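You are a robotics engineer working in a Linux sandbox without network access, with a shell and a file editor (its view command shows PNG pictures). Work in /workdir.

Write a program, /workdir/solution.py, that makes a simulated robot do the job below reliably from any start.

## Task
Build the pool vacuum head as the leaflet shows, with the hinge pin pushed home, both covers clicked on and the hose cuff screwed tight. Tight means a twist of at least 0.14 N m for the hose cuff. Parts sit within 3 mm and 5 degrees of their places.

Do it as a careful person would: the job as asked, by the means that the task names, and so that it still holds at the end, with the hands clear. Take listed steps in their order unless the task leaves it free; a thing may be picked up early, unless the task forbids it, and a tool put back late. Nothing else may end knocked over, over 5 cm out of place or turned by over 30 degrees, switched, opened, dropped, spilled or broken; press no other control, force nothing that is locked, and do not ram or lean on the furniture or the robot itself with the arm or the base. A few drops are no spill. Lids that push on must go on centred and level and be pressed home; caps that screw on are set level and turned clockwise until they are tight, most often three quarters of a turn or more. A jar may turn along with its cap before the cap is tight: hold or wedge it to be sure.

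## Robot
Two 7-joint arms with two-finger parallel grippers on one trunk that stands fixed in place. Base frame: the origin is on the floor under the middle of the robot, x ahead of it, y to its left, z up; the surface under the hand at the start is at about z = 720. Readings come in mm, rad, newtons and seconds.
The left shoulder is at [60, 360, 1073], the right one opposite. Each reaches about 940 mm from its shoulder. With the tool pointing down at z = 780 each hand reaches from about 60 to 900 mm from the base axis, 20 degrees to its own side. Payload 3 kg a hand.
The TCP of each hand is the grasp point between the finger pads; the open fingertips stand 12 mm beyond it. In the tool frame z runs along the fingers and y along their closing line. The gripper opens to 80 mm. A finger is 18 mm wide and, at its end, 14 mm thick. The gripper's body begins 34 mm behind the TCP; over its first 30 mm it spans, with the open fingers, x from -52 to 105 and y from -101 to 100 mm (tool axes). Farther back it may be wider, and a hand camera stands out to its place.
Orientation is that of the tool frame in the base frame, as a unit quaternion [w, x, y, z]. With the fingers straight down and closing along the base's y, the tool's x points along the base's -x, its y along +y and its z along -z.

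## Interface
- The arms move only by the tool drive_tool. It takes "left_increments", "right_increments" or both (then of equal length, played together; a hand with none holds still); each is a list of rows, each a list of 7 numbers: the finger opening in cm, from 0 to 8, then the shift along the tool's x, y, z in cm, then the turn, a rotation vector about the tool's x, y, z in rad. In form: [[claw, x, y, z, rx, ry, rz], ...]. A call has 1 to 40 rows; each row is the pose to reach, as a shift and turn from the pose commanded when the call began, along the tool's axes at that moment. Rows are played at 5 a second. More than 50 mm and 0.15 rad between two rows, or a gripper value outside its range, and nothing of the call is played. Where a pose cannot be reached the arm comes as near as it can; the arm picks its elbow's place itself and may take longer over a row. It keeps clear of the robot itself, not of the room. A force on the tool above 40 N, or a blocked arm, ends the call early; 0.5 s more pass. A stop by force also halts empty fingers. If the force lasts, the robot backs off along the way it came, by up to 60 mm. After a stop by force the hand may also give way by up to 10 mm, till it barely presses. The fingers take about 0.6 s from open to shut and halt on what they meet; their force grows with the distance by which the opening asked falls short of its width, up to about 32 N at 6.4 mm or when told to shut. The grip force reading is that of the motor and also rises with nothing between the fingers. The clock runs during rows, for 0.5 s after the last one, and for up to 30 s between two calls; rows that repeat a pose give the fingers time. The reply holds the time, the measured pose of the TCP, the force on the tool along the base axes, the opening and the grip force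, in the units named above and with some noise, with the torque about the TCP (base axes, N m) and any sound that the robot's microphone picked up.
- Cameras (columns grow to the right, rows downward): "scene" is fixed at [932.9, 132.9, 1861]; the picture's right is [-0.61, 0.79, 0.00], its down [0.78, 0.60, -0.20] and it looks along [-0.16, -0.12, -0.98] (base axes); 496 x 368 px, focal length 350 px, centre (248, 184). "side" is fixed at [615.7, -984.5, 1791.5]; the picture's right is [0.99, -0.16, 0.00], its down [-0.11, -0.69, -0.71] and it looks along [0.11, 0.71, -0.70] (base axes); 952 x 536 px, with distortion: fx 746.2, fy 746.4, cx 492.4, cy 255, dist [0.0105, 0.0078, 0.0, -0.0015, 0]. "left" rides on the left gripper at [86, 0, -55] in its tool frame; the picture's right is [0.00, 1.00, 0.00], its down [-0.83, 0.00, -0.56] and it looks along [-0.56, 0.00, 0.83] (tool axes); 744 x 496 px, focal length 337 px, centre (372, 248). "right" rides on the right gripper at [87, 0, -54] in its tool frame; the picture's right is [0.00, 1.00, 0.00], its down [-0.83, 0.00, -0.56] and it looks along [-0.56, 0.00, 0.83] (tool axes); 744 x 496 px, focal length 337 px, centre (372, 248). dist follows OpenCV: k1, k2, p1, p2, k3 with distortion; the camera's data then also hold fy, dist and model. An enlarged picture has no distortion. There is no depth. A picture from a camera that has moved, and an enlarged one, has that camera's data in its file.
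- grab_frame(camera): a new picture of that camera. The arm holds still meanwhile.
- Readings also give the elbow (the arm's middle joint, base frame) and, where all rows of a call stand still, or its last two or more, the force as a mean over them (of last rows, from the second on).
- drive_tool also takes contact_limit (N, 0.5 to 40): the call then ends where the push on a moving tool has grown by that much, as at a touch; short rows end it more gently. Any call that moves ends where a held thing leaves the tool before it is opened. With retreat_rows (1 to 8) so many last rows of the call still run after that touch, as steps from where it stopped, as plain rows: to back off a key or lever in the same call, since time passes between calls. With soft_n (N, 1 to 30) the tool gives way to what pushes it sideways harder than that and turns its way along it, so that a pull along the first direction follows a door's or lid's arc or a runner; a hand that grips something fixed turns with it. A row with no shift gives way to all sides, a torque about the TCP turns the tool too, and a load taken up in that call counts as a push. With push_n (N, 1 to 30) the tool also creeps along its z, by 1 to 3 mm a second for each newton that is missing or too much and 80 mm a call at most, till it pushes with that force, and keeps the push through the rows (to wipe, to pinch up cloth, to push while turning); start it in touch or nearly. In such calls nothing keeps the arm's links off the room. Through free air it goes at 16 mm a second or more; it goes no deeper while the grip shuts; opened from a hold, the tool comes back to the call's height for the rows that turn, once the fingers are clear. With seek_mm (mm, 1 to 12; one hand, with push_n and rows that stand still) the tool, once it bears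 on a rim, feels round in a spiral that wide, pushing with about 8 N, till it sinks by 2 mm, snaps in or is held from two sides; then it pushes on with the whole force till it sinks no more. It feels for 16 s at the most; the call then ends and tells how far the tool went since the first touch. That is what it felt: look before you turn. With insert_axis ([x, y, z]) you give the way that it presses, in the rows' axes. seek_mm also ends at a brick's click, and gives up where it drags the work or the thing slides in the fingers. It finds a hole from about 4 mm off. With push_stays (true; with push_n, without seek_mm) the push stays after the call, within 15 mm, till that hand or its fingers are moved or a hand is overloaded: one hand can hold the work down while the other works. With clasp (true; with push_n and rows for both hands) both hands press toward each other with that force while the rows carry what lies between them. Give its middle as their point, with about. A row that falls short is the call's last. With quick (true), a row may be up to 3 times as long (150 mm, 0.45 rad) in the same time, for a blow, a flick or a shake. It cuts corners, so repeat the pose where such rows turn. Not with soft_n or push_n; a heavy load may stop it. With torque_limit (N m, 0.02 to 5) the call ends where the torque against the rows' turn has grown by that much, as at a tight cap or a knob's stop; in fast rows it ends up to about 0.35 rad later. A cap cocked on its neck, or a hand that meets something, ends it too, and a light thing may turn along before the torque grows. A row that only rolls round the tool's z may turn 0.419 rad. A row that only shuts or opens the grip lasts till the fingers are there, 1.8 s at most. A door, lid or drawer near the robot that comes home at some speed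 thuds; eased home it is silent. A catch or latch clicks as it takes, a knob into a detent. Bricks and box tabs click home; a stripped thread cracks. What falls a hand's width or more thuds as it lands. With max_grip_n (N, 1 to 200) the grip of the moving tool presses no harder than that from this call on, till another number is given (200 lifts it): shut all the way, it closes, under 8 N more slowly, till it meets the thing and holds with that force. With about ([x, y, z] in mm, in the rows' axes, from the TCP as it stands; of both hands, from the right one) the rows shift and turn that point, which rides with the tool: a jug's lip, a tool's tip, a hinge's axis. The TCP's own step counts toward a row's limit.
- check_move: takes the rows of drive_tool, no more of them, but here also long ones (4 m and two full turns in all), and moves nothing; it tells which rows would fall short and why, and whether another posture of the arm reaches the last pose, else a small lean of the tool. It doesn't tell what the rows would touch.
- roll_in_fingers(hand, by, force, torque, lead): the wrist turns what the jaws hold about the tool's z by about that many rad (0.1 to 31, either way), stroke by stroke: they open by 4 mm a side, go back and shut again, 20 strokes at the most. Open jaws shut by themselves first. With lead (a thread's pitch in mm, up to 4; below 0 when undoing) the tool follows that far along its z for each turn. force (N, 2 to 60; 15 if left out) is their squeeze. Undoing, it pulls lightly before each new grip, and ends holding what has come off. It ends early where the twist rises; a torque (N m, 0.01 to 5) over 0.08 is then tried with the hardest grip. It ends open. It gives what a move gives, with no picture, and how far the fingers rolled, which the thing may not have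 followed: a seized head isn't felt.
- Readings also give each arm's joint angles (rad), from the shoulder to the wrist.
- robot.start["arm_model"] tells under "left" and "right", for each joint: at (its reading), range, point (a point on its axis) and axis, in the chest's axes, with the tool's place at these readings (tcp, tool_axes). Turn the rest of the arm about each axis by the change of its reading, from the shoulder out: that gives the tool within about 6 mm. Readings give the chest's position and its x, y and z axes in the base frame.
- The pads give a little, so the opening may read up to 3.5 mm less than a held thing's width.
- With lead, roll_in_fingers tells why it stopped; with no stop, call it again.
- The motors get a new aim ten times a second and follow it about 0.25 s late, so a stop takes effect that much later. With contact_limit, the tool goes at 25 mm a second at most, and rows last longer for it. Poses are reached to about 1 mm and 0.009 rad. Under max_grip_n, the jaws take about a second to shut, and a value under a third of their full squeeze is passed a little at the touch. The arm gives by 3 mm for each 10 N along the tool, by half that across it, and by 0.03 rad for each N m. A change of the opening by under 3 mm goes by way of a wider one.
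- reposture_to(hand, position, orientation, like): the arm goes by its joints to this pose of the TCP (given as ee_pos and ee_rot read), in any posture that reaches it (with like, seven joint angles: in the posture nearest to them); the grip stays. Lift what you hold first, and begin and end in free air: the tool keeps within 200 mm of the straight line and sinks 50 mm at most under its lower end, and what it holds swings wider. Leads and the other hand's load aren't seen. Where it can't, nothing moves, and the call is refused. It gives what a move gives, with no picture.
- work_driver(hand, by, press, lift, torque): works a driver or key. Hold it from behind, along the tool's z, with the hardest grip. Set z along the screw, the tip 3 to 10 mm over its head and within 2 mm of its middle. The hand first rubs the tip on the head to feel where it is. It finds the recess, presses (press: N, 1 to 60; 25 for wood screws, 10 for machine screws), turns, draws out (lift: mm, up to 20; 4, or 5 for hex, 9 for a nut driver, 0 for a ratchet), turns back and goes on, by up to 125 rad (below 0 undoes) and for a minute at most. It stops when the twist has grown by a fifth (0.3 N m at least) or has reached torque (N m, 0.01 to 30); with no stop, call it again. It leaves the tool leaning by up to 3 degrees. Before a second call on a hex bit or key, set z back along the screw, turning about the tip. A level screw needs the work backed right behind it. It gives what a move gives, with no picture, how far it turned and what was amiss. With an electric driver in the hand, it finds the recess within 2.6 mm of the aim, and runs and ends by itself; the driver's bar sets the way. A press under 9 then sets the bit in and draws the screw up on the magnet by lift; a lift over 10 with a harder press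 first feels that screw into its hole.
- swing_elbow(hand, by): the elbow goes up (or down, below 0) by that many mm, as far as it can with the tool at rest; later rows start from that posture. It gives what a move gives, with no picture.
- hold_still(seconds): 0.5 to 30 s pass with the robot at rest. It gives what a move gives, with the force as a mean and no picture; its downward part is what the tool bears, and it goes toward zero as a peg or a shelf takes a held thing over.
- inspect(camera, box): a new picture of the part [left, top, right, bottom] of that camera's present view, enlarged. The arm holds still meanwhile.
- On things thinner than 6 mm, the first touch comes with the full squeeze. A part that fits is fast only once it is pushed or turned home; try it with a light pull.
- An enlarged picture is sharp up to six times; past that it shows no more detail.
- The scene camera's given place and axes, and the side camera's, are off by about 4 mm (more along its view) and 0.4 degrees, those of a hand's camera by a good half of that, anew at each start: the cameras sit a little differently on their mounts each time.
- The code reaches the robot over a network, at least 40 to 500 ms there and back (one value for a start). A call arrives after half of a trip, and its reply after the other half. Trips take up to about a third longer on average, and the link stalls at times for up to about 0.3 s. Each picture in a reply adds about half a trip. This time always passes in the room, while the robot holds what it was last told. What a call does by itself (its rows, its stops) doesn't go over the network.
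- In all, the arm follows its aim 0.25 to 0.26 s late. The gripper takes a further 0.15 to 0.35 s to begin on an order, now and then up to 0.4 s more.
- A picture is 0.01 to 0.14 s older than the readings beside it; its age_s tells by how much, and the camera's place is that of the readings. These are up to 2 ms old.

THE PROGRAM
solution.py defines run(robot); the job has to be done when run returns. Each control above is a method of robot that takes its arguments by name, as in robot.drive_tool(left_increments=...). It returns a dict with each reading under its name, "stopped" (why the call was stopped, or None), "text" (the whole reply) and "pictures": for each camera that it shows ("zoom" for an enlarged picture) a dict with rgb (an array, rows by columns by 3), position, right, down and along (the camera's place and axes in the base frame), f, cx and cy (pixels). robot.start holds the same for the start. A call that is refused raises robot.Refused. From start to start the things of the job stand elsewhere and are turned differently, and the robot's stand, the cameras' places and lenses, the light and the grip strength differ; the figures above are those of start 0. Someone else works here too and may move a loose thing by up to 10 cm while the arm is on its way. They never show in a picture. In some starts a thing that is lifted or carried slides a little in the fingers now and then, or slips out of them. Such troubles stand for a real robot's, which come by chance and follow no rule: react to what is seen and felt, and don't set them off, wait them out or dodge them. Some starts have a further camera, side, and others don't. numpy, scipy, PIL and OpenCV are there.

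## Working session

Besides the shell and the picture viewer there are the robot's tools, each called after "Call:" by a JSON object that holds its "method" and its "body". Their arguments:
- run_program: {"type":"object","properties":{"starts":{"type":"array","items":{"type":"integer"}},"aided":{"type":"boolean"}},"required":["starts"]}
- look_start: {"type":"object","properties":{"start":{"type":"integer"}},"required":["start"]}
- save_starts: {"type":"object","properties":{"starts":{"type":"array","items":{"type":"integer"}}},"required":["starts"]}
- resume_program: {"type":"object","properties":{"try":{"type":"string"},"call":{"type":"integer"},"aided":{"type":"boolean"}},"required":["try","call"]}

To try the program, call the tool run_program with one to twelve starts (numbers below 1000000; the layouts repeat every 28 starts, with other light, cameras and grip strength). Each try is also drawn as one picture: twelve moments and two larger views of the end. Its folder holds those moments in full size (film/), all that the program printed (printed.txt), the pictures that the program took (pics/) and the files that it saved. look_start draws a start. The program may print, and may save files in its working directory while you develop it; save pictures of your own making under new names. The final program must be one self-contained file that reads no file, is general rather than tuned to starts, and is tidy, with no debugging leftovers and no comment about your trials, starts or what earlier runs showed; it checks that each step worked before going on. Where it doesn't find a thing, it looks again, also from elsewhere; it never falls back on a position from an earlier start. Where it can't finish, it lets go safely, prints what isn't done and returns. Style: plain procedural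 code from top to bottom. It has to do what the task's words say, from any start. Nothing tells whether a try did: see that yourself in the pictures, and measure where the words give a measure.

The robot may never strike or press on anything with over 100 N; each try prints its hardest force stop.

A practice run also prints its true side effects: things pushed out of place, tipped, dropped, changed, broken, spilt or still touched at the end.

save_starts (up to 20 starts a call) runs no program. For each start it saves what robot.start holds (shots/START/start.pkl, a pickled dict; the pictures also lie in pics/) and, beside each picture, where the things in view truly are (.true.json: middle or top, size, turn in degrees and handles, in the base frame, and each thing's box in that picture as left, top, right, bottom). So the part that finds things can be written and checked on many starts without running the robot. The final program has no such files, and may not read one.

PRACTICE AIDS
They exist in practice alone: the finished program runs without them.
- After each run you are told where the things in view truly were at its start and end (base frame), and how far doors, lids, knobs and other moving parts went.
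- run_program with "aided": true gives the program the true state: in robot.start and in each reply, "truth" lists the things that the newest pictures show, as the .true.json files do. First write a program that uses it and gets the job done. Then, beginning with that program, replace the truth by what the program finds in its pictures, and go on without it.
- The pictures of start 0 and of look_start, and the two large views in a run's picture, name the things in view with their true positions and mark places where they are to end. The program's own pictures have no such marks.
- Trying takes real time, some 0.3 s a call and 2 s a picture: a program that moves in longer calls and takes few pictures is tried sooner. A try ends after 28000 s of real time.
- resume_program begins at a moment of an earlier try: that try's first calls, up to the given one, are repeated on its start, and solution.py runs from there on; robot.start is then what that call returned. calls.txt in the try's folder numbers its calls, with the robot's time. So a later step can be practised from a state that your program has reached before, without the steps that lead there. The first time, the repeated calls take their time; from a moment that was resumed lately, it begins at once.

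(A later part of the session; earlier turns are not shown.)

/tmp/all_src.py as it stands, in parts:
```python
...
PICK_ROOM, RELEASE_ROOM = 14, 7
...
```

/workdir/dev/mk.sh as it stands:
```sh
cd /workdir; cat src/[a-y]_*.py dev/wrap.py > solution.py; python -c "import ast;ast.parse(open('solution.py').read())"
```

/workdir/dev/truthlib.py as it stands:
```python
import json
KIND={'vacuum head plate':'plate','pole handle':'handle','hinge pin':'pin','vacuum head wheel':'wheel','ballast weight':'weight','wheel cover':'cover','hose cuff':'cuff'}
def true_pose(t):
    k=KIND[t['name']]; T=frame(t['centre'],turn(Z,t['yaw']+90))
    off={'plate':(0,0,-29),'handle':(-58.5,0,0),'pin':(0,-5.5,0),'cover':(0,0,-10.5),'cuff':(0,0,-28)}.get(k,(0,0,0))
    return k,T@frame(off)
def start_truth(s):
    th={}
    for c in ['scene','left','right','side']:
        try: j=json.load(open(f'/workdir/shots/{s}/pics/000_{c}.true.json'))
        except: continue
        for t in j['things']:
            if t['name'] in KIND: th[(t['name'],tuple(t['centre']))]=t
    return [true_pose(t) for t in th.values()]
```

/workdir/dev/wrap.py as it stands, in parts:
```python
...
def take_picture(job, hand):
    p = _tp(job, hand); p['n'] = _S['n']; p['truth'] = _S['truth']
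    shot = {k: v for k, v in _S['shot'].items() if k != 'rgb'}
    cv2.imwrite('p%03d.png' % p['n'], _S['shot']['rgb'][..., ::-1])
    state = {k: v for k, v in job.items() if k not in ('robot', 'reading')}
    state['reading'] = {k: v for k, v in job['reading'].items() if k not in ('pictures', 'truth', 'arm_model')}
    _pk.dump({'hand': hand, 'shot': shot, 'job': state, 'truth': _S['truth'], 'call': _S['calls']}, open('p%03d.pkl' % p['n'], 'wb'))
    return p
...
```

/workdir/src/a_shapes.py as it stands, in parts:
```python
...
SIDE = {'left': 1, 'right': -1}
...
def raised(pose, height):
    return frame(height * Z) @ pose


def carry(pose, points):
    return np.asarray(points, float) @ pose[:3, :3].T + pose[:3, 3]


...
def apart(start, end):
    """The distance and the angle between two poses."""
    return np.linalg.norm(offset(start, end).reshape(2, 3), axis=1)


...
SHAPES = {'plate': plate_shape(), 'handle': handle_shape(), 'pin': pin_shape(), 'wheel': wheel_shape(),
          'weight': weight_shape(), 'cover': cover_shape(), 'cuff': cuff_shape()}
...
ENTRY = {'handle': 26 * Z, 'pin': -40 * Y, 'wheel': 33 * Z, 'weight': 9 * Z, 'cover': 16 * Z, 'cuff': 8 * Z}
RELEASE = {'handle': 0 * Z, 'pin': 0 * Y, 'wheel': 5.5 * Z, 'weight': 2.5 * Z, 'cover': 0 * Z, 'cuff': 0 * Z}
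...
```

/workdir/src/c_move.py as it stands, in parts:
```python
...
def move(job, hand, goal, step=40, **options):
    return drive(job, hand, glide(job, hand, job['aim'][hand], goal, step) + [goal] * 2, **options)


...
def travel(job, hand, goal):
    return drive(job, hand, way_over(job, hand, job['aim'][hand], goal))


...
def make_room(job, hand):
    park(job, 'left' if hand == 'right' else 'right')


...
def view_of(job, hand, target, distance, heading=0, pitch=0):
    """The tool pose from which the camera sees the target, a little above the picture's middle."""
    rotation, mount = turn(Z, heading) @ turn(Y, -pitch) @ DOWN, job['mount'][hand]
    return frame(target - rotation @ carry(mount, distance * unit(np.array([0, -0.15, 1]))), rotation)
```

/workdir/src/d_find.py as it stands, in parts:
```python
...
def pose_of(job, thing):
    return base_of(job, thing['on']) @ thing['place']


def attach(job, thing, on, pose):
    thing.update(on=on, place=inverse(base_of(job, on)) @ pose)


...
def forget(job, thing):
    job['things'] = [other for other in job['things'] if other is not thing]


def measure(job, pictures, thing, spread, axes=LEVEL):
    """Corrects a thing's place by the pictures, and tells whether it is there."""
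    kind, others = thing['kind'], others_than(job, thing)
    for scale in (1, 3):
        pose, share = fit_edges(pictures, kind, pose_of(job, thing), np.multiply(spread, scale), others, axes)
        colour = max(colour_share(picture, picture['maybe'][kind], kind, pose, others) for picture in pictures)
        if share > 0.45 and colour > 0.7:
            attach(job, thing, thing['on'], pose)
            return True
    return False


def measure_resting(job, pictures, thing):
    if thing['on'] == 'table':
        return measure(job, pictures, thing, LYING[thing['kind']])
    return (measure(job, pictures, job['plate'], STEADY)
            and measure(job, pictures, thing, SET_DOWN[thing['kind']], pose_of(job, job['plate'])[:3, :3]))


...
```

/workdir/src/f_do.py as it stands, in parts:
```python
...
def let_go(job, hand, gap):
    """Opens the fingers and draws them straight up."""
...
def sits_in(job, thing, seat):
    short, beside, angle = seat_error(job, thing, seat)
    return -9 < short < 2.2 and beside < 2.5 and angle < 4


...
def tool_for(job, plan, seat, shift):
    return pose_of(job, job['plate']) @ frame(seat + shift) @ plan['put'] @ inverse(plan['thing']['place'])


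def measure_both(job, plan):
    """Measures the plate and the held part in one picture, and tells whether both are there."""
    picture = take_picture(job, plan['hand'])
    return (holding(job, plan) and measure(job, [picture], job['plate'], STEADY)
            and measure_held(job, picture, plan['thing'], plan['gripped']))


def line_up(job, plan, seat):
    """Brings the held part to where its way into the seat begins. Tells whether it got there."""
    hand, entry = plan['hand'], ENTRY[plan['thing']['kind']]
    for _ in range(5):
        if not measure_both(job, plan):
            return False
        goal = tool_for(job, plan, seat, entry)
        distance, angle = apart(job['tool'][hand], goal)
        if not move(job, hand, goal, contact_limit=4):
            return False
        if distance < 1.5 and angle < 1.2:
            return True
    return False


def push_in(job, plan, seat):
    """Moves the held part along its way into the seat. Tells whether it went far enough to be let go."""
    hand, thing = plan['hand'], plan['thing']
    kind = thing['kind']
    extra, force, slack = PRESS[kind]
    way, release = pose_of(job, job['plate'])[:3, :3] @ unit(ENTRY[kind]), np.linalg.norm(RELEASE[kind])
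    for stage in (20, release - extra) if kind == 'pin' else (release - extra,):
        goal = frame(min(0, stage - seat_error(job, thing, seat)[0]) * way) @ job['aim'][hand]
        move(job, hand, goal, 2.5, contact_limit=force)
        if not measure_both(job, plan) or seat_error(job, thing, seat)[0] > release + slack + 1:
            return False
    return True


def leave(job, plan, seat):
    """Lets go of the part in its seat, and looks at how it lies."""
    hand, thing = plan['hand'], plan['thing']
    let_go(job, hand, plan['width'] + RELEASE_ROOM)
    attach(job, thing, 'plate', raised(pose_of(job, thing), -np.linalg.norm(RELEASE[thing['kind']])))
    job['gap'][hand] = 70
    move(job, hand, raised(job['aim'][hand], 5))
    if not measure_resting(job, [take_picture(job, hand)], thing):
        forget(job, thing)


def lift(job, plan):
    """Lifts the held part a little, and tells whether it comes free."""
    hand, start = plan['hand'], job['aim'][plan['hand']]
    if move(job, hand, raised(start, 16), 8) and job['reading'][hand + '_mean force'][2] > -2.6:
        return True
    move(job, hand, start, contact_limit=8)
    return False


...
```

```bash
cd /workdir && ls runs | tail -20; ls runs/018_start3 | head -30; grep -n "install" runs/018_start3/log.txt; cat dev/env.py dev/show.py dev/plan_all.py
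```

```text
003_start2
004_start3
005_start3
006_start3
007_start3
008_start3
009_start3
010_start3
011_start3
012_start3
013_start3
014_start3
015_start0
015_start1
016_start3
017_start3
018_start3
019_start3
calls.txt
film
film.png
fits.pkl
log.txt
p001.pkl
p001.png
p002.pkl
p002.png
p003.pkl
p003.png
p004.pkl
p004.png
p005.pkl
p005.png
p006.pkl
p006.png
p007.pkl
p007.png
p008.pkl
p008.png
p009.pkl
p009.png
p010.pkl
p010.png
p011.pkl
p011.png
p012.pkl
p012.png
p013.pkl
52:> install ('handle', (0, 0, 46.2), 'real 82 s')
88:< install None
89:> install ('pin', (0, -19, 46.2), 'real 104 s')
128:< install None
146:> install ('wheel', (55, 100, 22.6), 'real 150 s')
188:< install None
189:> install ('wheel', (55, -100, 22.6), 'real 173 s')
229:< install None
230:> install ('wheel', (-55, 100, 22.6), 'real 194 s')
268:< install None
269:> install ('wheel', (-55, -100, 22.6), 'real 217 s')
305:< install None
306:> install ('weight', (0, -131, 22), 'real 238 s')
352:< install None
353:> install ('weight', (0, -69, 22), 'real 262 s')
import pickle,time,json,sys,glob,os
from PIL import Image
SRC=''.join(open(f).read() for f in sorted(glob.glob('/workdir/src/[a-y]_*.py')))
exec(compile(SRC,'/tmp/all_src.py','exec')); open('/tmp/all_src.py','w').write(SRC)
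exec(open('/workdir/dev/truthlib.py').read())
np.set_printoptions(suppress=True,precision=2,linewidth=200)
def given(shot): return frame(shot['position'],Rotation.from_matrix(np.c_[shot['right'],shot['down'],shot['along']]).as_matrix())
class Fake:
    def __init__(s,start): s.start=start
    def grab_frame(s,camera): return {'pictures':{camera:s.shot}}
def replay(job,hand,shot,read):
    job['robot'].shot=shot; job['reading']=read; p=take_picture(job,hand); p['rgb']=shot['rgb']; return p
def draw(pic,things,scale=2,colors=None):
    im=cv2.resize(np.ascontiguousarray(pic['rgb']),None,fx=scale,fy=scale,interpolation=cv2.INTER_CUBIC)
    for i,t in enumerate(things):
        pts,_=visible_edges(pic,t['kind'],t['pose'],t.get('others',[]))
        c=t.get('c',(0,255,0))
        for u,v in ((project(pic,carry(t['pose'],pts))+0.5)*scale-0.5): cv2.circle(im,(int(u*8+.5),int(v*8+.5)),6,c,-1,cv2.LINE_AA,3)
        if 'label' in t and len(pts):
            u,v=project(pic,carry(t['pose'],SHAPES[t['kind']]['middle']))*scale; cv2.putText(im,t['label'],(int(u),int(v)),0,.45,(255,255,0),1,cv2.LINE_AA)
    return im
def err(kind,pose,truths):
    best=None
    m=SHAPES[kind]['middle']
    for k,T in truths:
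        if k!=kind: continue
        d=carry(pose,m)-carry(T,m)
        if kind in AXES: a=np.degrees(np.arccos(min(1,abs((pose[:3,:3]@AXES[kind])@(T[:3,:3]@AXES[kind])))))
        else: a=min(apart(pose@t,T)[1] for t in TWINS[kind])
        if best is None or np.linalg.norm(d)<np.linalg.norm(best[0]): best=(d,a)
    return best
def load_pic(run,n):
    d=pickle.load(open(f'{run}/p{n:03d}.pkl','rb')); job=d['job']; job['robot']=Fake(None)
    shot=dict(d['shot'],rgb=cv2.imread(f'{run}/p{n:03d}.png')[...,::-1].copy())
    pic=replay(job,d['hand'],shot,job['reading']); pic['truth']=d['truth']; pic['call']=d['call']
    return job,pic
def fits(run): return pickle.load(open(f'{run}/fits.pkl','rb'))
# show.py RUN [-k kind] [-c cols] [-r raw] n n n : overlays of the logged fits
exec(open('/workdir/dev/env.py').read())
a=sys.argv[1:]; run=glob.glob('/workdir/runs/'+a.pop(0))[0]; kind=None; cols=2; raw=False
while a[0].startswith('-'):
    o=a.pop(0)
    if o=='-k': kind=a.pop(0)
    if o=='-c': cols=int(a.pop(0))
    if o=='-r': raw=True
F=fits(run); ims=[]
for n in map(int,a):
    job,pic=load_pic(run,n)
    th=[{'kind':f['kind'],'pose':f['pose'],'others':f['others'],'c':(0,255,0) if f['ok'] else (255,0,255)} for f in F if n in f['n']]
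    sel=[t for t in th if t['kind']==kind]
    if sel:
        px=project(pic,carry(sel[-1]['pose'],SHAPES[kind]['corners'])).clip(0,pic['size']); c=(px.min(0)+px.max(0))/2
        w=min(744,max((px.max(0)-px.min(0))*(1,1.5))*1.3); x0=int(np.clip(c[0]-w/2,0,744-w)); y0=int(np.clip(c[1]-w/3,0,496-w/1.5)); w=int(w); h=int(w/1.5)
        pic['rgb']=pic['rgb'][y0:y0+h,x0:x0+w]; sc=744/w
        im=cv2.resize(pic['rgb'],(744,496),interpolation=cv2.INTER_CUBIC)
        for t in [] if raw else th:
            pts,_=visible_edges(pic,t['kind'],t['pose'],t['others'])
            for u,v in ((project(pic,carry(t['pose'],pts))-(x0,y0)+.5)*(744/w,496/h)-.5): cv2.circle(im,(int(u*8+.5),int(v*8+.5)),9,t['c'],-1,cv2.LINE_AA,3)
    else: im=draw(pic,[] if raw else th,1)
    cv2.putText(im,str(n),(5,22),0,.7,(255,255,0),2); ims.append(im)
while len(ims)%cols: ims.append(ims[0]*0)
Image.fromarray(np.vstack([np.hstack(ims[i:i+cols]) for i in range(0,len(ims),cols)])).save('/workdir/m0.png')
exec(open('/workdir/dev/env.py').read())
# planner over the 28 true layouts
for s in (map(int,sys.argv[1:]) if sys.argv[1:] else range(28)):
    st=pickle.load(open(f'shots/{s}/start.pkl','rb')); job=begin(Fake(st)); t0=time.time()
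    for k,T in start_truth(s):
        th=job['plate'] if k=='plate' else {'kind':k}
        th.update(on='table',place=T); job['things'].append(th)
    if lacking(job): print(s,'lacking',lacking(job)); continue
    out=[]
    def shift(key):
        path=plate_path(job,HOME); p=plan_move(job,job['plate'],path[-1],GRIPS[key])
        out.append('plate%s %s'%(path[-1][:2,3].round(),p and '%s%.0f'%(p['hand'][0],p['cost'])))
        if p: job['plate']['place']=path[-1]
    shift('plate')
    for kind,seats in SEATS.items():
        o=kind[:3]
        for seat in seats:
            spare=[t for t in job['things'] if t['kind']==kind and t['on']=='table']
            goal=job['plate']['place']@frame(seat+RELEASE[kind])
            plans=[p for t in spare if (p:=plan_move(job,t,goal,GRIPS[kind]))]
            if not plans: o+=' NONE'; spare[0].update(on='plate',place=frame(seat)); continue
            p=min(plans,key=lambda p:p['cost']); p['thing'].update(on='plate',place=frame(seat)); o+=' %s%.0f'%(p['hand'][0],p['cost'])
        out.append(o)
        if kind=='pin': shift('pinned plate')
    print(s,' | '.join(out),'%.0fs'%(time.time()-t0),flush=True)
```

View /workdir/start0/pics/000_scene.png

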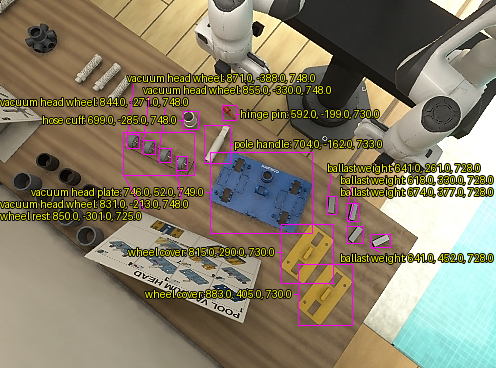

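```bash
cd /workdir && sed -n '52,145p' runs/018_start3/log.txt | cut -c1-200
```

```text
> install ('handle', (0, 0, 46.2), 'real 82 s')
  > plan_move handle
  < plan_move right cost 1.3 grip [-57.    0.   -4.5   0.    0.    0. ]
  > grasp 
    c38 t109 r 12 [644.6, -189.9, 845.0] gap 41.0 F [-0.1, 0.2, -0.2] Tz 0.0   
    p[16] handle table OK share 0.83 col 1.00 moved [ 2.5  0.9  0.  -0.  -0.   0.1]  true_err [0.3 0.9 1. ]
    c40 t112 r 4 [646.5, -187.1, 769.2] gap 41.0 F [0.4, 0.1, 0.1] Tz 0.0   
    p[17] handle table OK share 0.83 col 1.00 moved [-0.3 -0.2 -0.   0.  -0.1 -0. ]  true_err [0.1 0.5 1.1]
    c42 t113 r 3 [646.8, -188.1, 769.2] gap 41.0 F [-1.0, 0.6, 0.2] Tz 0.0   
    c43 t116 r 3 [646.8, -187.9, 738.1] gap 41.0 F [0.1, -0.1, -0.5] Tz -0.01 {'contact_limit': 5}  
    c44 t118 r 4 [646.8, -188.0, 738.1] gap 25.5 F [0.2, 0.4, -0.3] Tz 0.01   
  < grasp True
  > put_in 
    c45 t120 r 5 [646.3, -188.5, 754.7] gap 25.5 F [-0.2, -0.1, -0.1] Tz -0.01   
    c46 t122 r 11 [703.0, 34.7, 818.1] gap 25.5 F [0.3, -0.1, -0.2] Tz -0.02   
    > line_up 
      p[18] plate table OK share 0.88 col 0.99 moved [-0.1 -0.2  0.1  0.   0.   0. ]  true_err [-0.7  0.1  0.6]
      p[18] handle right OK share 0.71 col 1.00 moved [ 0.   0.2  0.3  0.1 -0.4  0.2]  true_err [-0.8 -0.1  1.5]
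      c48 t125 r 3 [702.8, 34.6, 797.0] gap 25.5 F [-0.8, -0.6, 0.3] Tz 0.01 {'contact_limit': 4}  
      p[19] plate table OK share 0.85 col 0.99 moved [-0.3  0.1 -0.  -0.   0.  -0. ]  true_err [-0.9  0.2  0.5]
      p[19] handle right OK share 0.78 col 1.00 moved [-0.3  0.   0.2  0.2  0.  -0. ]  true_err [-0.1 -0.1  1.3]
      c50 t128 r 3 [702.7, 34.9, 796.7] gap 25.5 F [-0.4, -1.3, -1.2] Tz -0.01 {'contact_limit': 4}  
    < line_up True
    > push_in 
      c51 t131 r 14 [702.9, 35.3, 770.5] gap 25.5 F [-0.1, -0.3, 0.1] Tz -0.01 {'contact_limit': 4} STOP stopped in row 14 (right hand): the force on the tool changed by as much as was asked; the 
      p[20] plate table OK share 0.78 col 0.97 moved [ 0.3 -0.2  0.2  0.   0.   0. ]  true_err [-0.6  0.   0.8]
      p[20] handle right OK share 0.79 col 1.00 moved [-0.1 -0.1 -0.3  0.4 -0.3  0. ]  true_err [0.2 0.4 0.7]
    < push_in True
  < put_in True
  > leave 
    c53 t134 r 4 [702.9, 35.4, 770.5] gap 33.7 F [0.5, 0.3, -0.3] Tz 0.0   
    c54 t136 r 6 [703.2, 36.0, 815.3] gap 33.7 F [0.0, 0.1, -0.2] Tz 0.01   
    c55 t137 r 3 [703.1, 35.6, 820.5] gap 70.0 F [0.0, 0.6, -0.6] Tz -0.01   
    p[21] plate table OK share 0.91 col 0.98 moved [ 0.3  0.1 -0.3 -0.   0.   0. ]  true_err [-0.3  0.2  0.5]
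    p[21] handle plate OK share 0.80 col 1.00 moved [-0.6  0.2  1.   0.5  0.5 -0.1] place [-0.7  0.6 46.5] true_err [0.  0.6 0.8]
  < leave None
< install None
> install ('pin', (0, -19, 46.2), 'real 104 s')
  > plan_move pin
  < plan_move right cost 4.2 grip [  0. -12.  -9.   0.   0. -90.]
  > grasp 
    c57 t144 r 18 [608.9, -321.0, 838.3] gap 34.8 F [-0.9, -0.6, 0.1] Tz 0.01   
    p[22] pin table OK share 0.87 col 0.95 moved [ 2.4  0.7 -0.   0.   0.   0.2]  true_err [-0.1  0.1  0.9]
    c59 t146 r 4 [610.9, -320.1, 764.0] gap 34.8 F [0.5, 0.2, 0.4] Tz -0.01   
    p[23] pin table OK share 0.76 col 0.91 moved [ 0.4  0.5 -0.  -0.  -0.  -0.5]  true_err [0.1 0.8 0.8]
    c61 t148 r 3 [611.5, -318.9, 764.0] gap 34.8 F [-0.3, 0.6, 0.4] Tz -0.02   
    c62 t150 r 3 [612.4, -319.4, 738.6] gap 34.8 F [0.1, -0.9, -0.2] Tz -0.04 {'contact_limit': 5}  
    c63 t152 r 4 [612.4, -319.4, 738.6] gap 19.7 F [-0.2, -0.3, -1.3] Tz 0.03   
  < grasp True
  > put_in 
    c64 t154 r 5 [612.2, -319.2, 754.8] gap 19.7 F [-0.5, 1.2, -0.2] Tz 0.0   
    c65 t157 r 14 [656.0, -42.5, 793.3] gap 19.6 F [0.0, 0.3, -0.5] Tz 0.01   
    > line_up 
      p[24] plate table OK share 0.78 col 0.95 moved [-0.1  0.3 -0.1  0.1 -0.1  0. ]  true_err [-0.5  0.4  0.3]
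      p[24] pin right OK share 0.66 col 0.87 moved [-0.2  1.6  0.1 -0.8 -0.  -0.7]  true_err [-0.2  1.4 -0.1]
      c67 t160 r 3 [656.4, -43.8, 773.3] gap 19.6 F [0.2, -0.4, -0.7] Tz 0.0 {'contact_limit': 4}  
      p[25] plate table OK share 0.74 col 0.94 moved [-0.2  0.2 -0.1 -0.  -0.   0. ]  true_err [-0.7  0.5  0.2]
      p[25] pin right OK share 0.79 col 0.86 moved [-0.1 -0.6  0.5  0.2  0.   0.3]  true_err [ 0.1 -0.   1.2]
      c69 t162 r 3 [655.9, -42.3, 773.4] gap 19.6 F [0.7, 0.1, -0.7] Tz 0.05 {'contact_limit': 4}  
    < line_up True
    > push_in 
      c70 t165 r 10 [653.8, -23.8, 773.7] gap 19.6 F [-0.4, 0.2, 2.7] Tz 0.01 {'contact_limit': 5}  
      p[26] plate table OK share 0.73 col 0.91 moved [ 0.7  0.5  0.2 -0.  -0.   0. ]  true_err [-0.1  0.2  0.4]
      p[26] pin right OK share 0.78 col 0.89 moved [ 0.   0.8 -0.3  0.5  0.   0. ]  true_err [0.2 1.3 1.2]
      c72 t169 r 11 [650.9, -3.1, 773.6] gap 19.6 F [1.6, 0.2, 2.7] Tz 0.0 {'contact_limit': 5}  
      p[27] plate table OK share 0.68 col 0.92 moved [-0.   0.1 -0.  -0.   0.   0. ]  true_err [-0.2  0.3  0.4]
      p[27] pin right OK share 0.77 col 0.90 moved [-0.  -0.5 -0.1 -0.8 -0.  -0. ]  true_err [ 0.4 -0.4  1.4]
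    < push_in True
  < put_in True
  > leave 
    c74 t172 r 4 [650.5, -2.8, 772.8] gap 27.5 F [-0.6, -0.7, 0.0] Tz 0.01   
    c75 t174 r 6 [649.9, -2.7, 818.0] gap 27.5 F [-0.8, 0.2, 0.5] Tz -0.01   
    c76 t176 r 3 [650.4, -2.9, 823.0] gap 70.4 F [0.3, -0.5, -0.1] Tz 0.03   
    p[28] plate table OK share 0.75 col 0.98 moved [ 0.2  0.2  0.   0.  -0.   0. ]  true_err [0.  0.5 0.4]
    p[28] pin plate OK share 0.70 col 0.87 moved [ 0.4 -0.1  0.1 -0.   0.   0.2] place [  0.2 -19.2  46. ] true_err [-0.1  0.9  0.3]
  < leave None
< install None
> shift_plate 
  > plan_move plate
  < plan_move right cost 1.3 grip [  0.  -10.6 -49.2   0.    0.    0. ]
  > grasp 
    c78 t181 r 16 [648.7, 19.2, 875.6] gap 78.1 F [-0.5, 0.3, 0.3] Tz 0.02   
    p[29] plate table OK share 0.83 col 0.97 moved [-0.3 -0.1 -0.1 -0.   0.1  0. ]  true_err [-0.2  0.3  0.3]
    c80 t183 r 4 [649.3, 18.3, 799.6] gap 78.1 F [-0.2, -0.5, 0.8] Tz 0.0   
    p[30] plate table OK share 0.81 col 0.97 moved [ 0.1 -0.2  0.  -0.   0.1 -0. ]  true_err [-0.1  0.2  0.3]
    c82 t185 r 3 [649.3, 18.3, 799.8] gap 78.1 F [-0.1, 0.8, -1.1] Tz 0.01   
    c83 t188 r 3 [647.9, 19.0, 769.8] gap 78.1 F [0.9, 0.7, 0.1] Tz -0.01 {'contact_limit': 5}  
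    c84 t194 r 4 [647.9, 18.7, 770.0] gap 64.3 F [0.1, 0.2, -1.3] Tz -0.06   
  < grasp True
  c85 t197 r 12 [661.5, -20.9, 770.0] gap 64.3 F [-0.7, 1.7, -2.1] Tz 0.01 {'contact_limit': 12}  
  c86 t199 r 4 [661.6, -21.2, 769.9] gap 79.3 F [-0.4, 0.9, 0.5] Tz -0.04   
  c87 t201 r 6 [661.0, -21.9, 814.3] gap 79.3 F [-0.2, 0.4, 0.4] Tz -0.04   
  p[31] plate table OK share 0.83 col 0.96 moved [ 0.1  0.5  0.2 -0.   0.   0.2]  true_err [0.  0.4 0.7]
< shift_plate None
```

```bash
cd /workdir && sed -n '269,400p' runs/018_start3/log.txt | cut -c1-200
```

```text
> install ('wheel', (-55, -100, 22.6), 'real 217 s')
  > plan_move wheel
  < plan_move right cost 6.9 grip [  0.   0. -19.   0.   0.   0.]
  > grasp 
    c146 t307 r 13 [836.1, -190.2, 865.9] gap 33.7 F [-0.5, 0.8, -0.1] Tz -0.02   
    p[50] wheel table OK share 0.77 col 1.00 moved [-3.6  2.2  0.5 -2.1 -0.  -1.5]  true_err [ 0.5 -1.1  0.1]
    c148 t309 r 4 [841.5, -187.0, 792.7] gap 33.7 F [0.0, 0.6, 0.1] Tz 0.01   
    p[51] wheel table OK share 0.77 col 1.00 moved [-0.2  0.6  0.5  1.4 -0.   0.6]  true_err [ 0.3 -0.5  0.6]
    c150 t311 r 3 [842.2, -187.9, 792.9] gap 33.7 F [-0.3, -0.1, 0.0] Tz 0.02   
    c151 t313 r 3 [841.7, -187.8, 766.7] gap 33.7 F [-0.1, 0.5, -0.5] Tz -0.01 {'contact_limit': 5}  
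    c152 t315 r 4 [841.7, -187.9, 766.7] gap 19.4 F [0.3, -0.5, 0.3] Tz 0.03   
  < grasp True
  > put_in 
    c153 t317 r 5 [841.9, -187.8, 782.5] gap 19.4 F [0.3, 0.1, -0.8] Tz -0.02   
    c154 t321 r 13 [605.7, -111.0, 815.9] gap 19.4 F [0.2, 1.0, -0.1] Tz 0.03   
    > line_up 
      p[52] plate table OK share 0.71 col 0.96 moved [-0.5  0.1  0.2  0.1 -0.   0.1]  true_err [-0.4  0.8  0.9]
      p[52] wheel right OK share 0.85 col 0.99 moved [-0.2  0.2  0.8  0.1 -0.  -0.5]  true_err [-0.2  0.1  0.6]
      c156 t324 r 3 [605.4, -110.8, 795.3] gap 19.4 F [-0.2, -0.6, -0.3] Tz 0.03 {'contact_limit': 4}  
      p[53] plate table OK share 0.69 col 0.96 moved [-0.1  0.2  0.1  0.1 -0.  -0. ]  true_err [-0.5  0.9  1. ]
      p[53] wheel right OK share 0.86 col 1.00 moved [-0.9  0.1  0.9  0.1  0.   0.2]  true_err [-1.1  0.3  1.4]
      c158 t326 r 3 [605.5, -110.8, 795.4] gap 19.4 F [-0.1, 0.0, 0.1] Tz 0.04 {'contact_limit': 4}  
    < line_up True
    > push_in 
      c159 t329 r 14 [605.4, -110.1, 766.8] gap 19.4 F [0.4, 0.0, 0.0] Tz -0.01 {'contact_limit': 4}  
      p[54] plate table OK share 0.63 col 0.97 moved [ 0.2 -0.3 -0.2  0.  -0.  -0. ]  true_err [-0.3  0.6  0.9]
      p[54] wheel right OK share 0.83 col 1.00 moved [-0.8  0.1  0.5  0.2 -0.   0.1]  true_err [-0.7 -0.   1.5]
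    < push_in True
  < put_in True
  > leave 
    c161 t332 r 4 [605.4, -110.1, 766.8] gap 27.5 F [-0.5, -0.2, 0.4] Tz 0.03   
    c162 t334 r 6 [605.6, -110.5, 811.6] gap 27.5 F [-0.4, -0.6, 0.2] Tz -0.06   
    c163 t336 r 3 [604.9, -110.0, 817.0] gap 69.5 F [-0.3, -0.4, -0.5] Tz 0.0   
    p[55] plate table OK share 0.73 col 0.97 moved [ 0.2  1.7  0.1  0.   0.  -0.2]  true_err [-0.1  0.3  1. ]
    p[55] wheel plate OK share 0.83 col 1.00 moved [-1.1  0.   2.3  0.   0.   0.3] place [-56.1 -99.6  23.9] true_err [-1.2 -0.1  1.8]
  < leave None
< install None
> install ('weight', (0, -131, 22), 'real 238 s')
  > plan_move weight
  < plan_move left cost 6.0 grip [  1.   0. -11.   0.  -5.   0.]
  > plan_move weight
  < plan_move left cost 5.5 grip [  1.   0. -11.   0.  -5.   0.]
  > plan_move weight
  < plan_move left cost 5.7 grip [  1.   0. -11.   0.  -5.   0.]
  > plan_move weight
  < plan_move left cost 5.3 grip [  1.   0. -11.   0.  -5.   0.]
  > grasp 
    c165 t341 r 14 [450.1, -419.1, 1002.2] gap 69.5 F [-1.1, 0.1, 0.3] Tz -0.01   
    c166 t344 l 9 [615.2, 472.5, 833.0] gap 33.7 F [-0.6, 0.3, -0.3] Tz 0.0   
    p[56] weight table OK share 0.75 col 1.00 moved [ 0.8 -1.2 -0.   0.   0.  -0.2]  true_err [ 0.9 -1.3  0.3]
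    c168 t346 l 4 [618.9, 471.4, 758.8] gap 33.7 F [0.9, -0.5, -1.0] Tz 0.02   
    p[57] weight table OK share 0.78 col 1.00 moved [-0.6 -0.  -0.   0.  -0.   0.2]  true_err [ 1.4 -1.5  0.3]
    c170 t348 l 3 [619.4, 471.9, 758.6] gap 33.7 F [-1.0, 0.5, -0.6] Tz 0.03   
    c171 t350 l 3 [620.2, 472.0, 739.3] gap 33.7 F [1.0, 0.5, 1.0] Tz 0.0 {'contact_limit': 5}  
    c172 t351 l 4 [620.1, 472.1, 739.4] gap 19.5 F [-0.4, -0.9, 1.3] Tz -0.03   
  < grasp True
  > put_in 
    c173 t353 l 5 [619.7, 472.0, 754.5] gap 19.5 F [-0.3, 0.0, -0.8] Tz 0.0   
    c174 t359 l 23 [657.1, -140.2, 783.7] gap 19.5 F [0.0, -0.4, -1.5] Tz 0.01   
    > line_up 
      p[58] plate table OK share 0.76 col 0.98 moved [ 1.4 -1.  -0.3  0.   0.  -0.2]  true_err [ 1.3 -0.8  0.7]
      p[58] weight left OK share 0.66 col 0.99 moved [-1.1 -0.1 -0.2 -0.2 -0.7  0.7]  true_err [ 0.4 -0.3  0.5]
      c176 t361 l 3 [660.5, -141.9, 762.9] gap 19.5 F [0.0, 0.4, -1.6] Tz -0.04 {'contact_limit': 4}  
      p[59] plate table OK share 0.74 col 0.96 moved [-0.1  0.  -0.2  0.   0.   0.1]  true_err [ 1.2 -0.8  0.5]
      p[59] weight left OK share 0.64 col 0.94 moved [-0.2 -0.1  1.2 -0.1  1.3 -0.1]  true_err [ 0.8 -0.1  0.4]
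      c178 t363 l 3 [661.4, -141.9, 762.7] gap 19.5 F [-0.3, 0.1, -1.3] Tz 0.0 {'contact_limit': 4}  
      p[60] plate table OK share 0.75 col 0.95 moved [ 0.1  0.1 -0.1  0.  -0.   0.1]  true_err [ 1.3 -0.7  0.4]
      p[60] weight left OK share 0.77 col 1.00 moved [-1.  -0.   0.4  0.   0.5 -0.3]  true_err [ 0.9 -0.1  0.9]
      c180 t365 l 3 [661.2, -141.9, 762.3] gap 19.5 F [0.1, 0.0, -2.0] Tz -0.02 {'contact_limit': 4}  
    < line_up True
    > push_in 
      c181 t367 l 5 [661.5, -141.7, 756.3] gap 19.5 F [-0.1, 0.5, -2.0] Tz 0.02 {'contact_limit': 4}  
      p[61] plate table OK share 0.77 col 0.96 moved [ 0.2 -0.   0.1 -0.  -0.  -0. ]  true_err [ 1.5 -0.7  0.5]
      p[61] weight left OK share 0.78 col 1.00 moved [-2.  -0.   0.7  0.1 -1.7 -0.2]  true_err [0.  0.1 0.9]
    < push_in True
  < put_in True
  > leave 
    c183 t370 l 4 [661.5, -141.7, 756.3] gap 27.0 F [0.0, 0.5, -0.4] Tz 0.0   
    c184 t372 l 6 [661.6, -141.4, 800.6] gap 27.0 F [0.0, 0.6, -0.5] Tz 0.01   
    c185 t374 l 3 [661.7, -141.3, 806.0] gap 69.8 F [-0.5, -0.1, 0.4] Tz 0.0   
    p[62] plate table OK share 0.80 col 0.97 moved [-0.2 -0.1 -0.2  0.   0.  -0. ]  true_err [ 1.3 -0.8  0.4]
    p[62] weight plate OK share 0.74 col 0.99 moved [-0.9  0.1  2.   0.4  4.5 -0.6] place [  -1.1 -131.2   24.1] true_err [ 0.4 -1.   2.1]
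  < leave None
< install None
> install ('weight', (0, -69, 22), 'real 262 s')
  > plan_move weight
  < plan_move left cost 5.6 grip [  0.   0. -11.   0.   0. -90.]
  > plan_move weight
  < plan_move left cost 5.9 grip [  0.   0. -11.   0.   0. -90.]
  > plan_move weight
  < plan_move left cost 5.7 grip [  0.   0. -11.   0.   0. -90.]
  > grasp 
    c187 t379 l 14 [684.1, 236.6, 831.6] gap 69.8 F [0.3, -0.5, 0.3] Tz 0.0   
    p[63] weight table OK share 0.73 col 1.00 moved [-0.5  1.1 -0.  -0.  -0.   0.7]  true_err [ 1.8 -0.8  0.3]
    c189 t381 l 4 [684.2, 236.6, 757.6] gap 69.8 F [0.3, 0.5, -0.1] Tz -0.01   
    p[64] weight table OK share 0.57 col 1.00 moved [-0.3  0.2 -0.1 -0.  -0.   0.5]  true_err [ 1.4 -0.8  0.2]
    c191 t383 l 3 [683.1, 237.1, 757.9] gap 69.8 F [-0.6, 0.4, 0.3] Tz -0.03   
    c192 t385 l 3 [683.0, 237.2, 739.3] gap 69.8 F [-0.5, 0.0, 0.4] Tz 0.0 {'contact_limit': 5}  
    c193 t387 l 4 [682.9, 237.3, 739.3] gap 55.5 F [0.2, -0.4, 0.1] Tz 0.0   
  < grasp True
  > put_in 
    c194 t389 l 5 [683.5, 237.4, 755.8] gap 55.5 F [0.6, 0.7, -1.0] Tz -0.02   
    c195 t392 l 15 [663.2, -80.4, 781.5] gap 55.5 F [-0.1, 0.4, -1.7] Tz 0.03   
    > line_up 
      p[65] plate table OK share 0.65 col 0.88 moved [-0.1 -0.4 -0.  -0.   0.  -0.2]  true_err [ 1.2 -1.2  0.4]
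      p[65] weight left OK share 0.57 col 0.74 moved [ 0.  -0.1 -0.7  1.4  0.3 -0.1]  true_err [ 1.8 -1.1 -0.1]
      c197 t395 l 3 [662.5, -81.1, 762.8] gap 55.5 F [0.0, -0.3, -0.8] Tz 0.03 {'contact_limit': 4}  
      p[66] plate table OK share 0.62 col 0.86 moved [ 0.1  0.2 -0.2 -0.1  0.   0.2]  true_err [ 1.3 -1.   0.2]
      p[66] weight left OK share 0.85 col 0.84 moved [ 0.1  0.3  0.7 -4.3  0.2 -0.1]  true_err [ 1.2 -0.6  0.9]
      c199 t397 l 3 [663.9, -79.5, 761.5] gap 55.5 F [0.4, -0.2, -1.5] Tz 0.03 {'contact_limit': 4}  
      p[67] plate table OK share 0.65 col 0.88 moved [ 0.1  0.  -0.1 -0.1  0.   0. ]  true_err [ 1.5 -0.9  0.1]
      p[67] weight left OK share 0.81 col 0.79 moved [-0.   0.3 -0.2  0.4  0.  -0. ]  true_err [ 1.7 -1.2  0.5]
      c201 t399 l 3 [663.9, -79.5, 761.7] gap 55.5 F [-0.4, -0.1, -0.7] Tz 0.03 {'contact_limit': 4}  
      p[68] plate table OK share 0.62 col 0.87 moved [-0. -0. -0. -0.  0.  0.]  true_err [ 1.5 -0.9  0.1]
      p[68] weight left OK share 0.76 col 0.79 moved [ 0.  -0.1  0.  -0.1 -0.   0. ]  true_err [ 1.6 -0.8  0.8]
      c203 t401 l 3 [663.3, -78.3, 761.8] gap 55.5 F [-0.1, -0.3, -1.6] Tz 0.01 {'contact_limit': 4}  
      p[69] plate table OK share 0.61 col 0.85 moved [-0.1  0.2  0.1 -0.  -0.   0. ]  true_err [ 1.4 -0.7  0.2]
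      p[69] weight left OK share 0.83 col 0.80 moved [-0.   0.2 -0.1  0.   0.  -0. ]  true_err [ 2.1 -1.5  1.1]
      c205 t404 l 3 [663.0, -79.2, 762.8] gap 55.5 F [0.0, -0.2, -1.1] Tz -0.03 {'contact_limit': 4}  
    < line_up False
  < put_in False
  > put_back 
    c206 t405 l 5 [663.2, -78.0, 778.2] gap 55.5 F [0.3, -0.8, -1.0] Tz 0.01   
    c207 t409 l 15 [681.9, 238.4, 769.0] gap 55.5 F [0.8, 0.6, -2.2] Tz 0.01   
    c208 t411 l 3 [683.8, 238.5, 739.9] gap 55.5 F [0.1, 0.1, -0.2] Tz -0.01 {'contact_limit': 4} STOP stopped in row 3 (left hand): the force on the tool changed by as much as was asked; the c 
    c209 t413 l 4 [683.8, 238.5, 739.9] gap 69.5 F [0.3, -0.3, 0.5] Tz -0.02   
    c210 t415 l 6 [682.9, 238.3, 785.1] gap 69.5 F [0.1, 0.3, 0.6] Tz -0.02   
  < put_back None
  > survey 
    c211 t419 l 13 [640.5, 260.3, 1010.7] gap 69.5 F [0.1, 0.5, -0.6] Tz -0.02   
    c213 t422 r 10 [639.7, -258.9, 1010.2] gap 69.5 F [-0.2, 0.2, 0.0] Tz 0.02   
  < survey 
```

```bash
cd /workdir && python - <<'E'
import re
p='src/f_do.py'; s=open(p).read()
old=s[s.index("def line_up"):s.index("def push_in")]
new='''def line_up(job, plan, seat):
    """Brings the held part to where its way into the seat begins. Tells whether it got there."""
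    hand, entry = plan['hand'], ENTRY[plan['thing']['kind']]
    for _ in range(4):
        if not measure_both(job, plan):
            return False
        goal = tool_for(job, plan, seat, entry)
        near = (apart(job['tool'][hand], goal) < (2.5, 2)).all()
        if not move(job, hand, goal, contact_limit=4):
            return False
        if near:
            break
    return True


'''
s=s.replace(old,new)
old=s[s.index("def leave"):s.index("def lift")]
new='''def inspect(job, things):
    """Measures the plate and these parts on it from two sides. Parts that are not there are forgotten."""
    target = np.mean([carry(pose_of(job, thing), SHAPES[thing['kind']]['middle']) for thing in things], axis=0)
    hand, pictures = 'left' if target[1] > 0 else 'right', []
    make_room(job, hand)
    for heading in (-50, 50):
        travel(job, hand, view_of(job, hand, target, 190, heading - 20 * SIDE[hand]))
        pictures.append(take_picture(job, hand))
    for thing in things:
        if not measure_resting(job, pictures, thing):
            forget(job, thing)


def leave(job, plan, seat):
    """Lets go of the part in its seat, and looks at how it lies."""
    hand, thing = plan['hand'], plan['thing']
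    let_go(job, hand, plan['width'] + RELEASE_ROOM)
    attach(job, thing, 'plate', raised(pose_of(job, thing), -np.linalg.norm(RELEASE[thing['kind']])))
    job['gap'][hand] = 70
    move(job, hand, raised(job['aim'][hand], 5))
    if not (measure_resting(job, [take_picture(job, hand)], thing) and sits_in(job, thing, seat)):
        inspect(job, [thing])


'''
s=s.replace(old,new)
open(p,'w').write(s)
p='src/d_find.py'; s=open(p).read()
s=s.replace("colour > 0.7:","colour > 0.55:")
open(p,'w').write(s)
E
sh dev/mk.sh
```

```text
(no output)
```

Call:
{"method": "run_program", "body": {"starts": [3,0], "aided": true}}

```text
start 3: the program ran to its end; ended at 867 s after 445 calls; force stops 0; side effects: none; picture: runs/020_start3/film.png
truly, at the start (base frame, mm): vacuum head plate middle [741.0, 26.0, 749.0], turned -89.0 degrees; pole handle middle [648.0, -188.0, 733.0], turned -66.0 degrees; hinge pin middle [604.0, -304.0, 730.0], turned -64.0 degrees; vacuum head wheel middle [847.0, -189.0, 748.0], turned -96.0 degrees; ballast weight middle [619.0, 473.0, 728.0], turned -109.0 degrees; vacuum head wheel middle [841.0, -248.0, 748.0], turned -96.0 degrees; ballast weight middle [646.0, 359.0, 728.0], turned -96.0 degrees; vacuum head wheel middle [833.0, -308.0, 748.0], turned -96.0 degrees; ballast weight middle [670.0, 306.0, 728.0], turned -82.0 degrees; vacuum head wheel middle [830.0, -368.0, 748.0], turned -96.0 degrees; ballast weight middle [682.0, 238.0, 728.0], turned -66.0 degrees; wheel cover middle [892.0, 448.0, 730.0], turned -72.0 degrees; wheel cover middle [823.0, 292.0, 730.0], turned -85.0 degrees; hose cuff middle [719.0, -334.0, 748.0], turned -66.0 degrees
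truly, at the end (base frame, mm): vacuum head plate middle [674.0, -15.0, 749.0], turned -90.0 degrees; pole handle middle [732.0, -15.0, 766.0], turned -90.0 degrees; hinge pin middle [674.0, -30.0, 765.0], turned -89.0 degrees; vacuum head wheel middle [619.0, -114.0, 743.0], turned -90.0 degrees; ballast weight middle [674.0, -146.0, 742.0], turned -90.0 degrees; vacuum head wheel middle [620.0, 85.0, 743.0], turned -91.0 degrees; ballast weight middle [674.0, 54.0, 742.0], turned -90.0 degrees; vacuum head wheel middle [729.0, -115.0, 743.0], turned -90.0 degrees; ballast weight middle [675.0, 116.0, 742.0], turned -90.0 degrees; vacuum head wheel middle [730.0, 86.0, 743.0], turned -91.0 degrees; ballast weight middle [674.0, -84.0, 742.0], turned -90.0 degrees; wheel cover middle [675.0, 85.0, 763.0], turned -90.0 degrees; wheel cover middle [673.0, -115.0, 763.0], turned -90.0 degrees; hose cuff middle [622.0, -14.0, 778.0], turned 144.0 degrees; slotted lateral middle [761.0, -552.0, 734.0], turned -87.0 degrees; slotted lateral middle [751.0, -618.0, 734.0], turned -92.0 degrees
pictures 139 calls 445 real 796 failed fits 1

start 0: the program ran to its end; ended at 814 s after 457 calls; force stops 0; side effects: none; picture: runs/020_start0/film.png
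truly, at the start (base frame, mm): vacuum head plate middle [746.0, 52.0, 749.0], turned -75.0 degrees; pole handle middle [704.0, -162.0, 733.0], turned -80.0 degrees; hinge pin middle [592.0, -199.0, 730.0], turned -103.0 degrees; vacuum head wheel middle [831.0, -213.0, 748.0], turned -77.0 degrees; ballast weight middle [641.0, 452.0, 728.0], turned -118.0 degrees; vacuum head wheel middle [844.0, -271.0, 748.0], turned -77.0 degrees; ballast weight middle [674.0, 377.0, 728.0], turned -92.0 degrees; vacuum head wheel middle [855.0, -330.0, 748.0], turned -77.0 degrees; ballast weight middle [618.0, 330.0, 728.0], turned -69.0 degrees; vacuum head wheel middle [871.0, -388.0, 748.0], turned -77.0 degrees; ballast weight middle [641.0, 261.0, 728.0], turned -62.0 degrees; wheel cover middle [883.0, 405.0, 730.0], turned -93.0 degrees; wheel cover middle [815.0, 290.0, 730.0], turned -90.0 degrees; hose cuff middle [699.0, -285.0, 748.0], turned -81.0 degrees; wheel rest middle [850.0, -301.0, 725.0], turned -77.0 degrees
truly, at the end (base frame, mm): vacuum head plate middle [660.0, -4.0, 749.0], turned -90.0 degrees; pole handle middle [719.0, -4.0, 766.0], turned -90.0 degrees; hinge pin middle [660.0, -18.0, 766.0], turned -89.0 degrees; vacuum head wheel middle [716.0, -104.0, 743.0], turned -90.0 degrees; ballast weight middle [660.0, -135.0, 742.0], turned -91.0 degrees; vacuum head wheel middle [716.0, 95.0, 743.0], turned -90.0 degrees; ballast weight middle [660.0, 65.0, 742.0], turned -91.0 degrees; vacuum head wheel middle [605.0, 95.0, 743.0], turned -90.0 degrees; ballast weight middle [661.0, 127.0, 742.0], turned -90.0 degrees; vacuum head wheel middle [605.0, -104.0, 743.0], turned -90.0 degrees; ballast weight middle [660.0, -73.0, 742.0], turned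 -89.0 degrees; wheel cover middle [779.0, 262.0, 730.0], turned -92.0 degrees; wheel cover middle [660.0, -104.0, 763.0], turned -90.0 degrees; hose cuff middle [699.0, -285.0, 748.0], turned -81.0 degrees; slotted lateral middle [761.0, -552.0, 734.0], turned -87.0 degrees; slotted lateral middle [751.0, -618.0, 734.0], turned -92.0 degrees
Not done: cannot find the plate and the cover and the cuff
pictures 152 calls 457 real 702 failed fits 0
```

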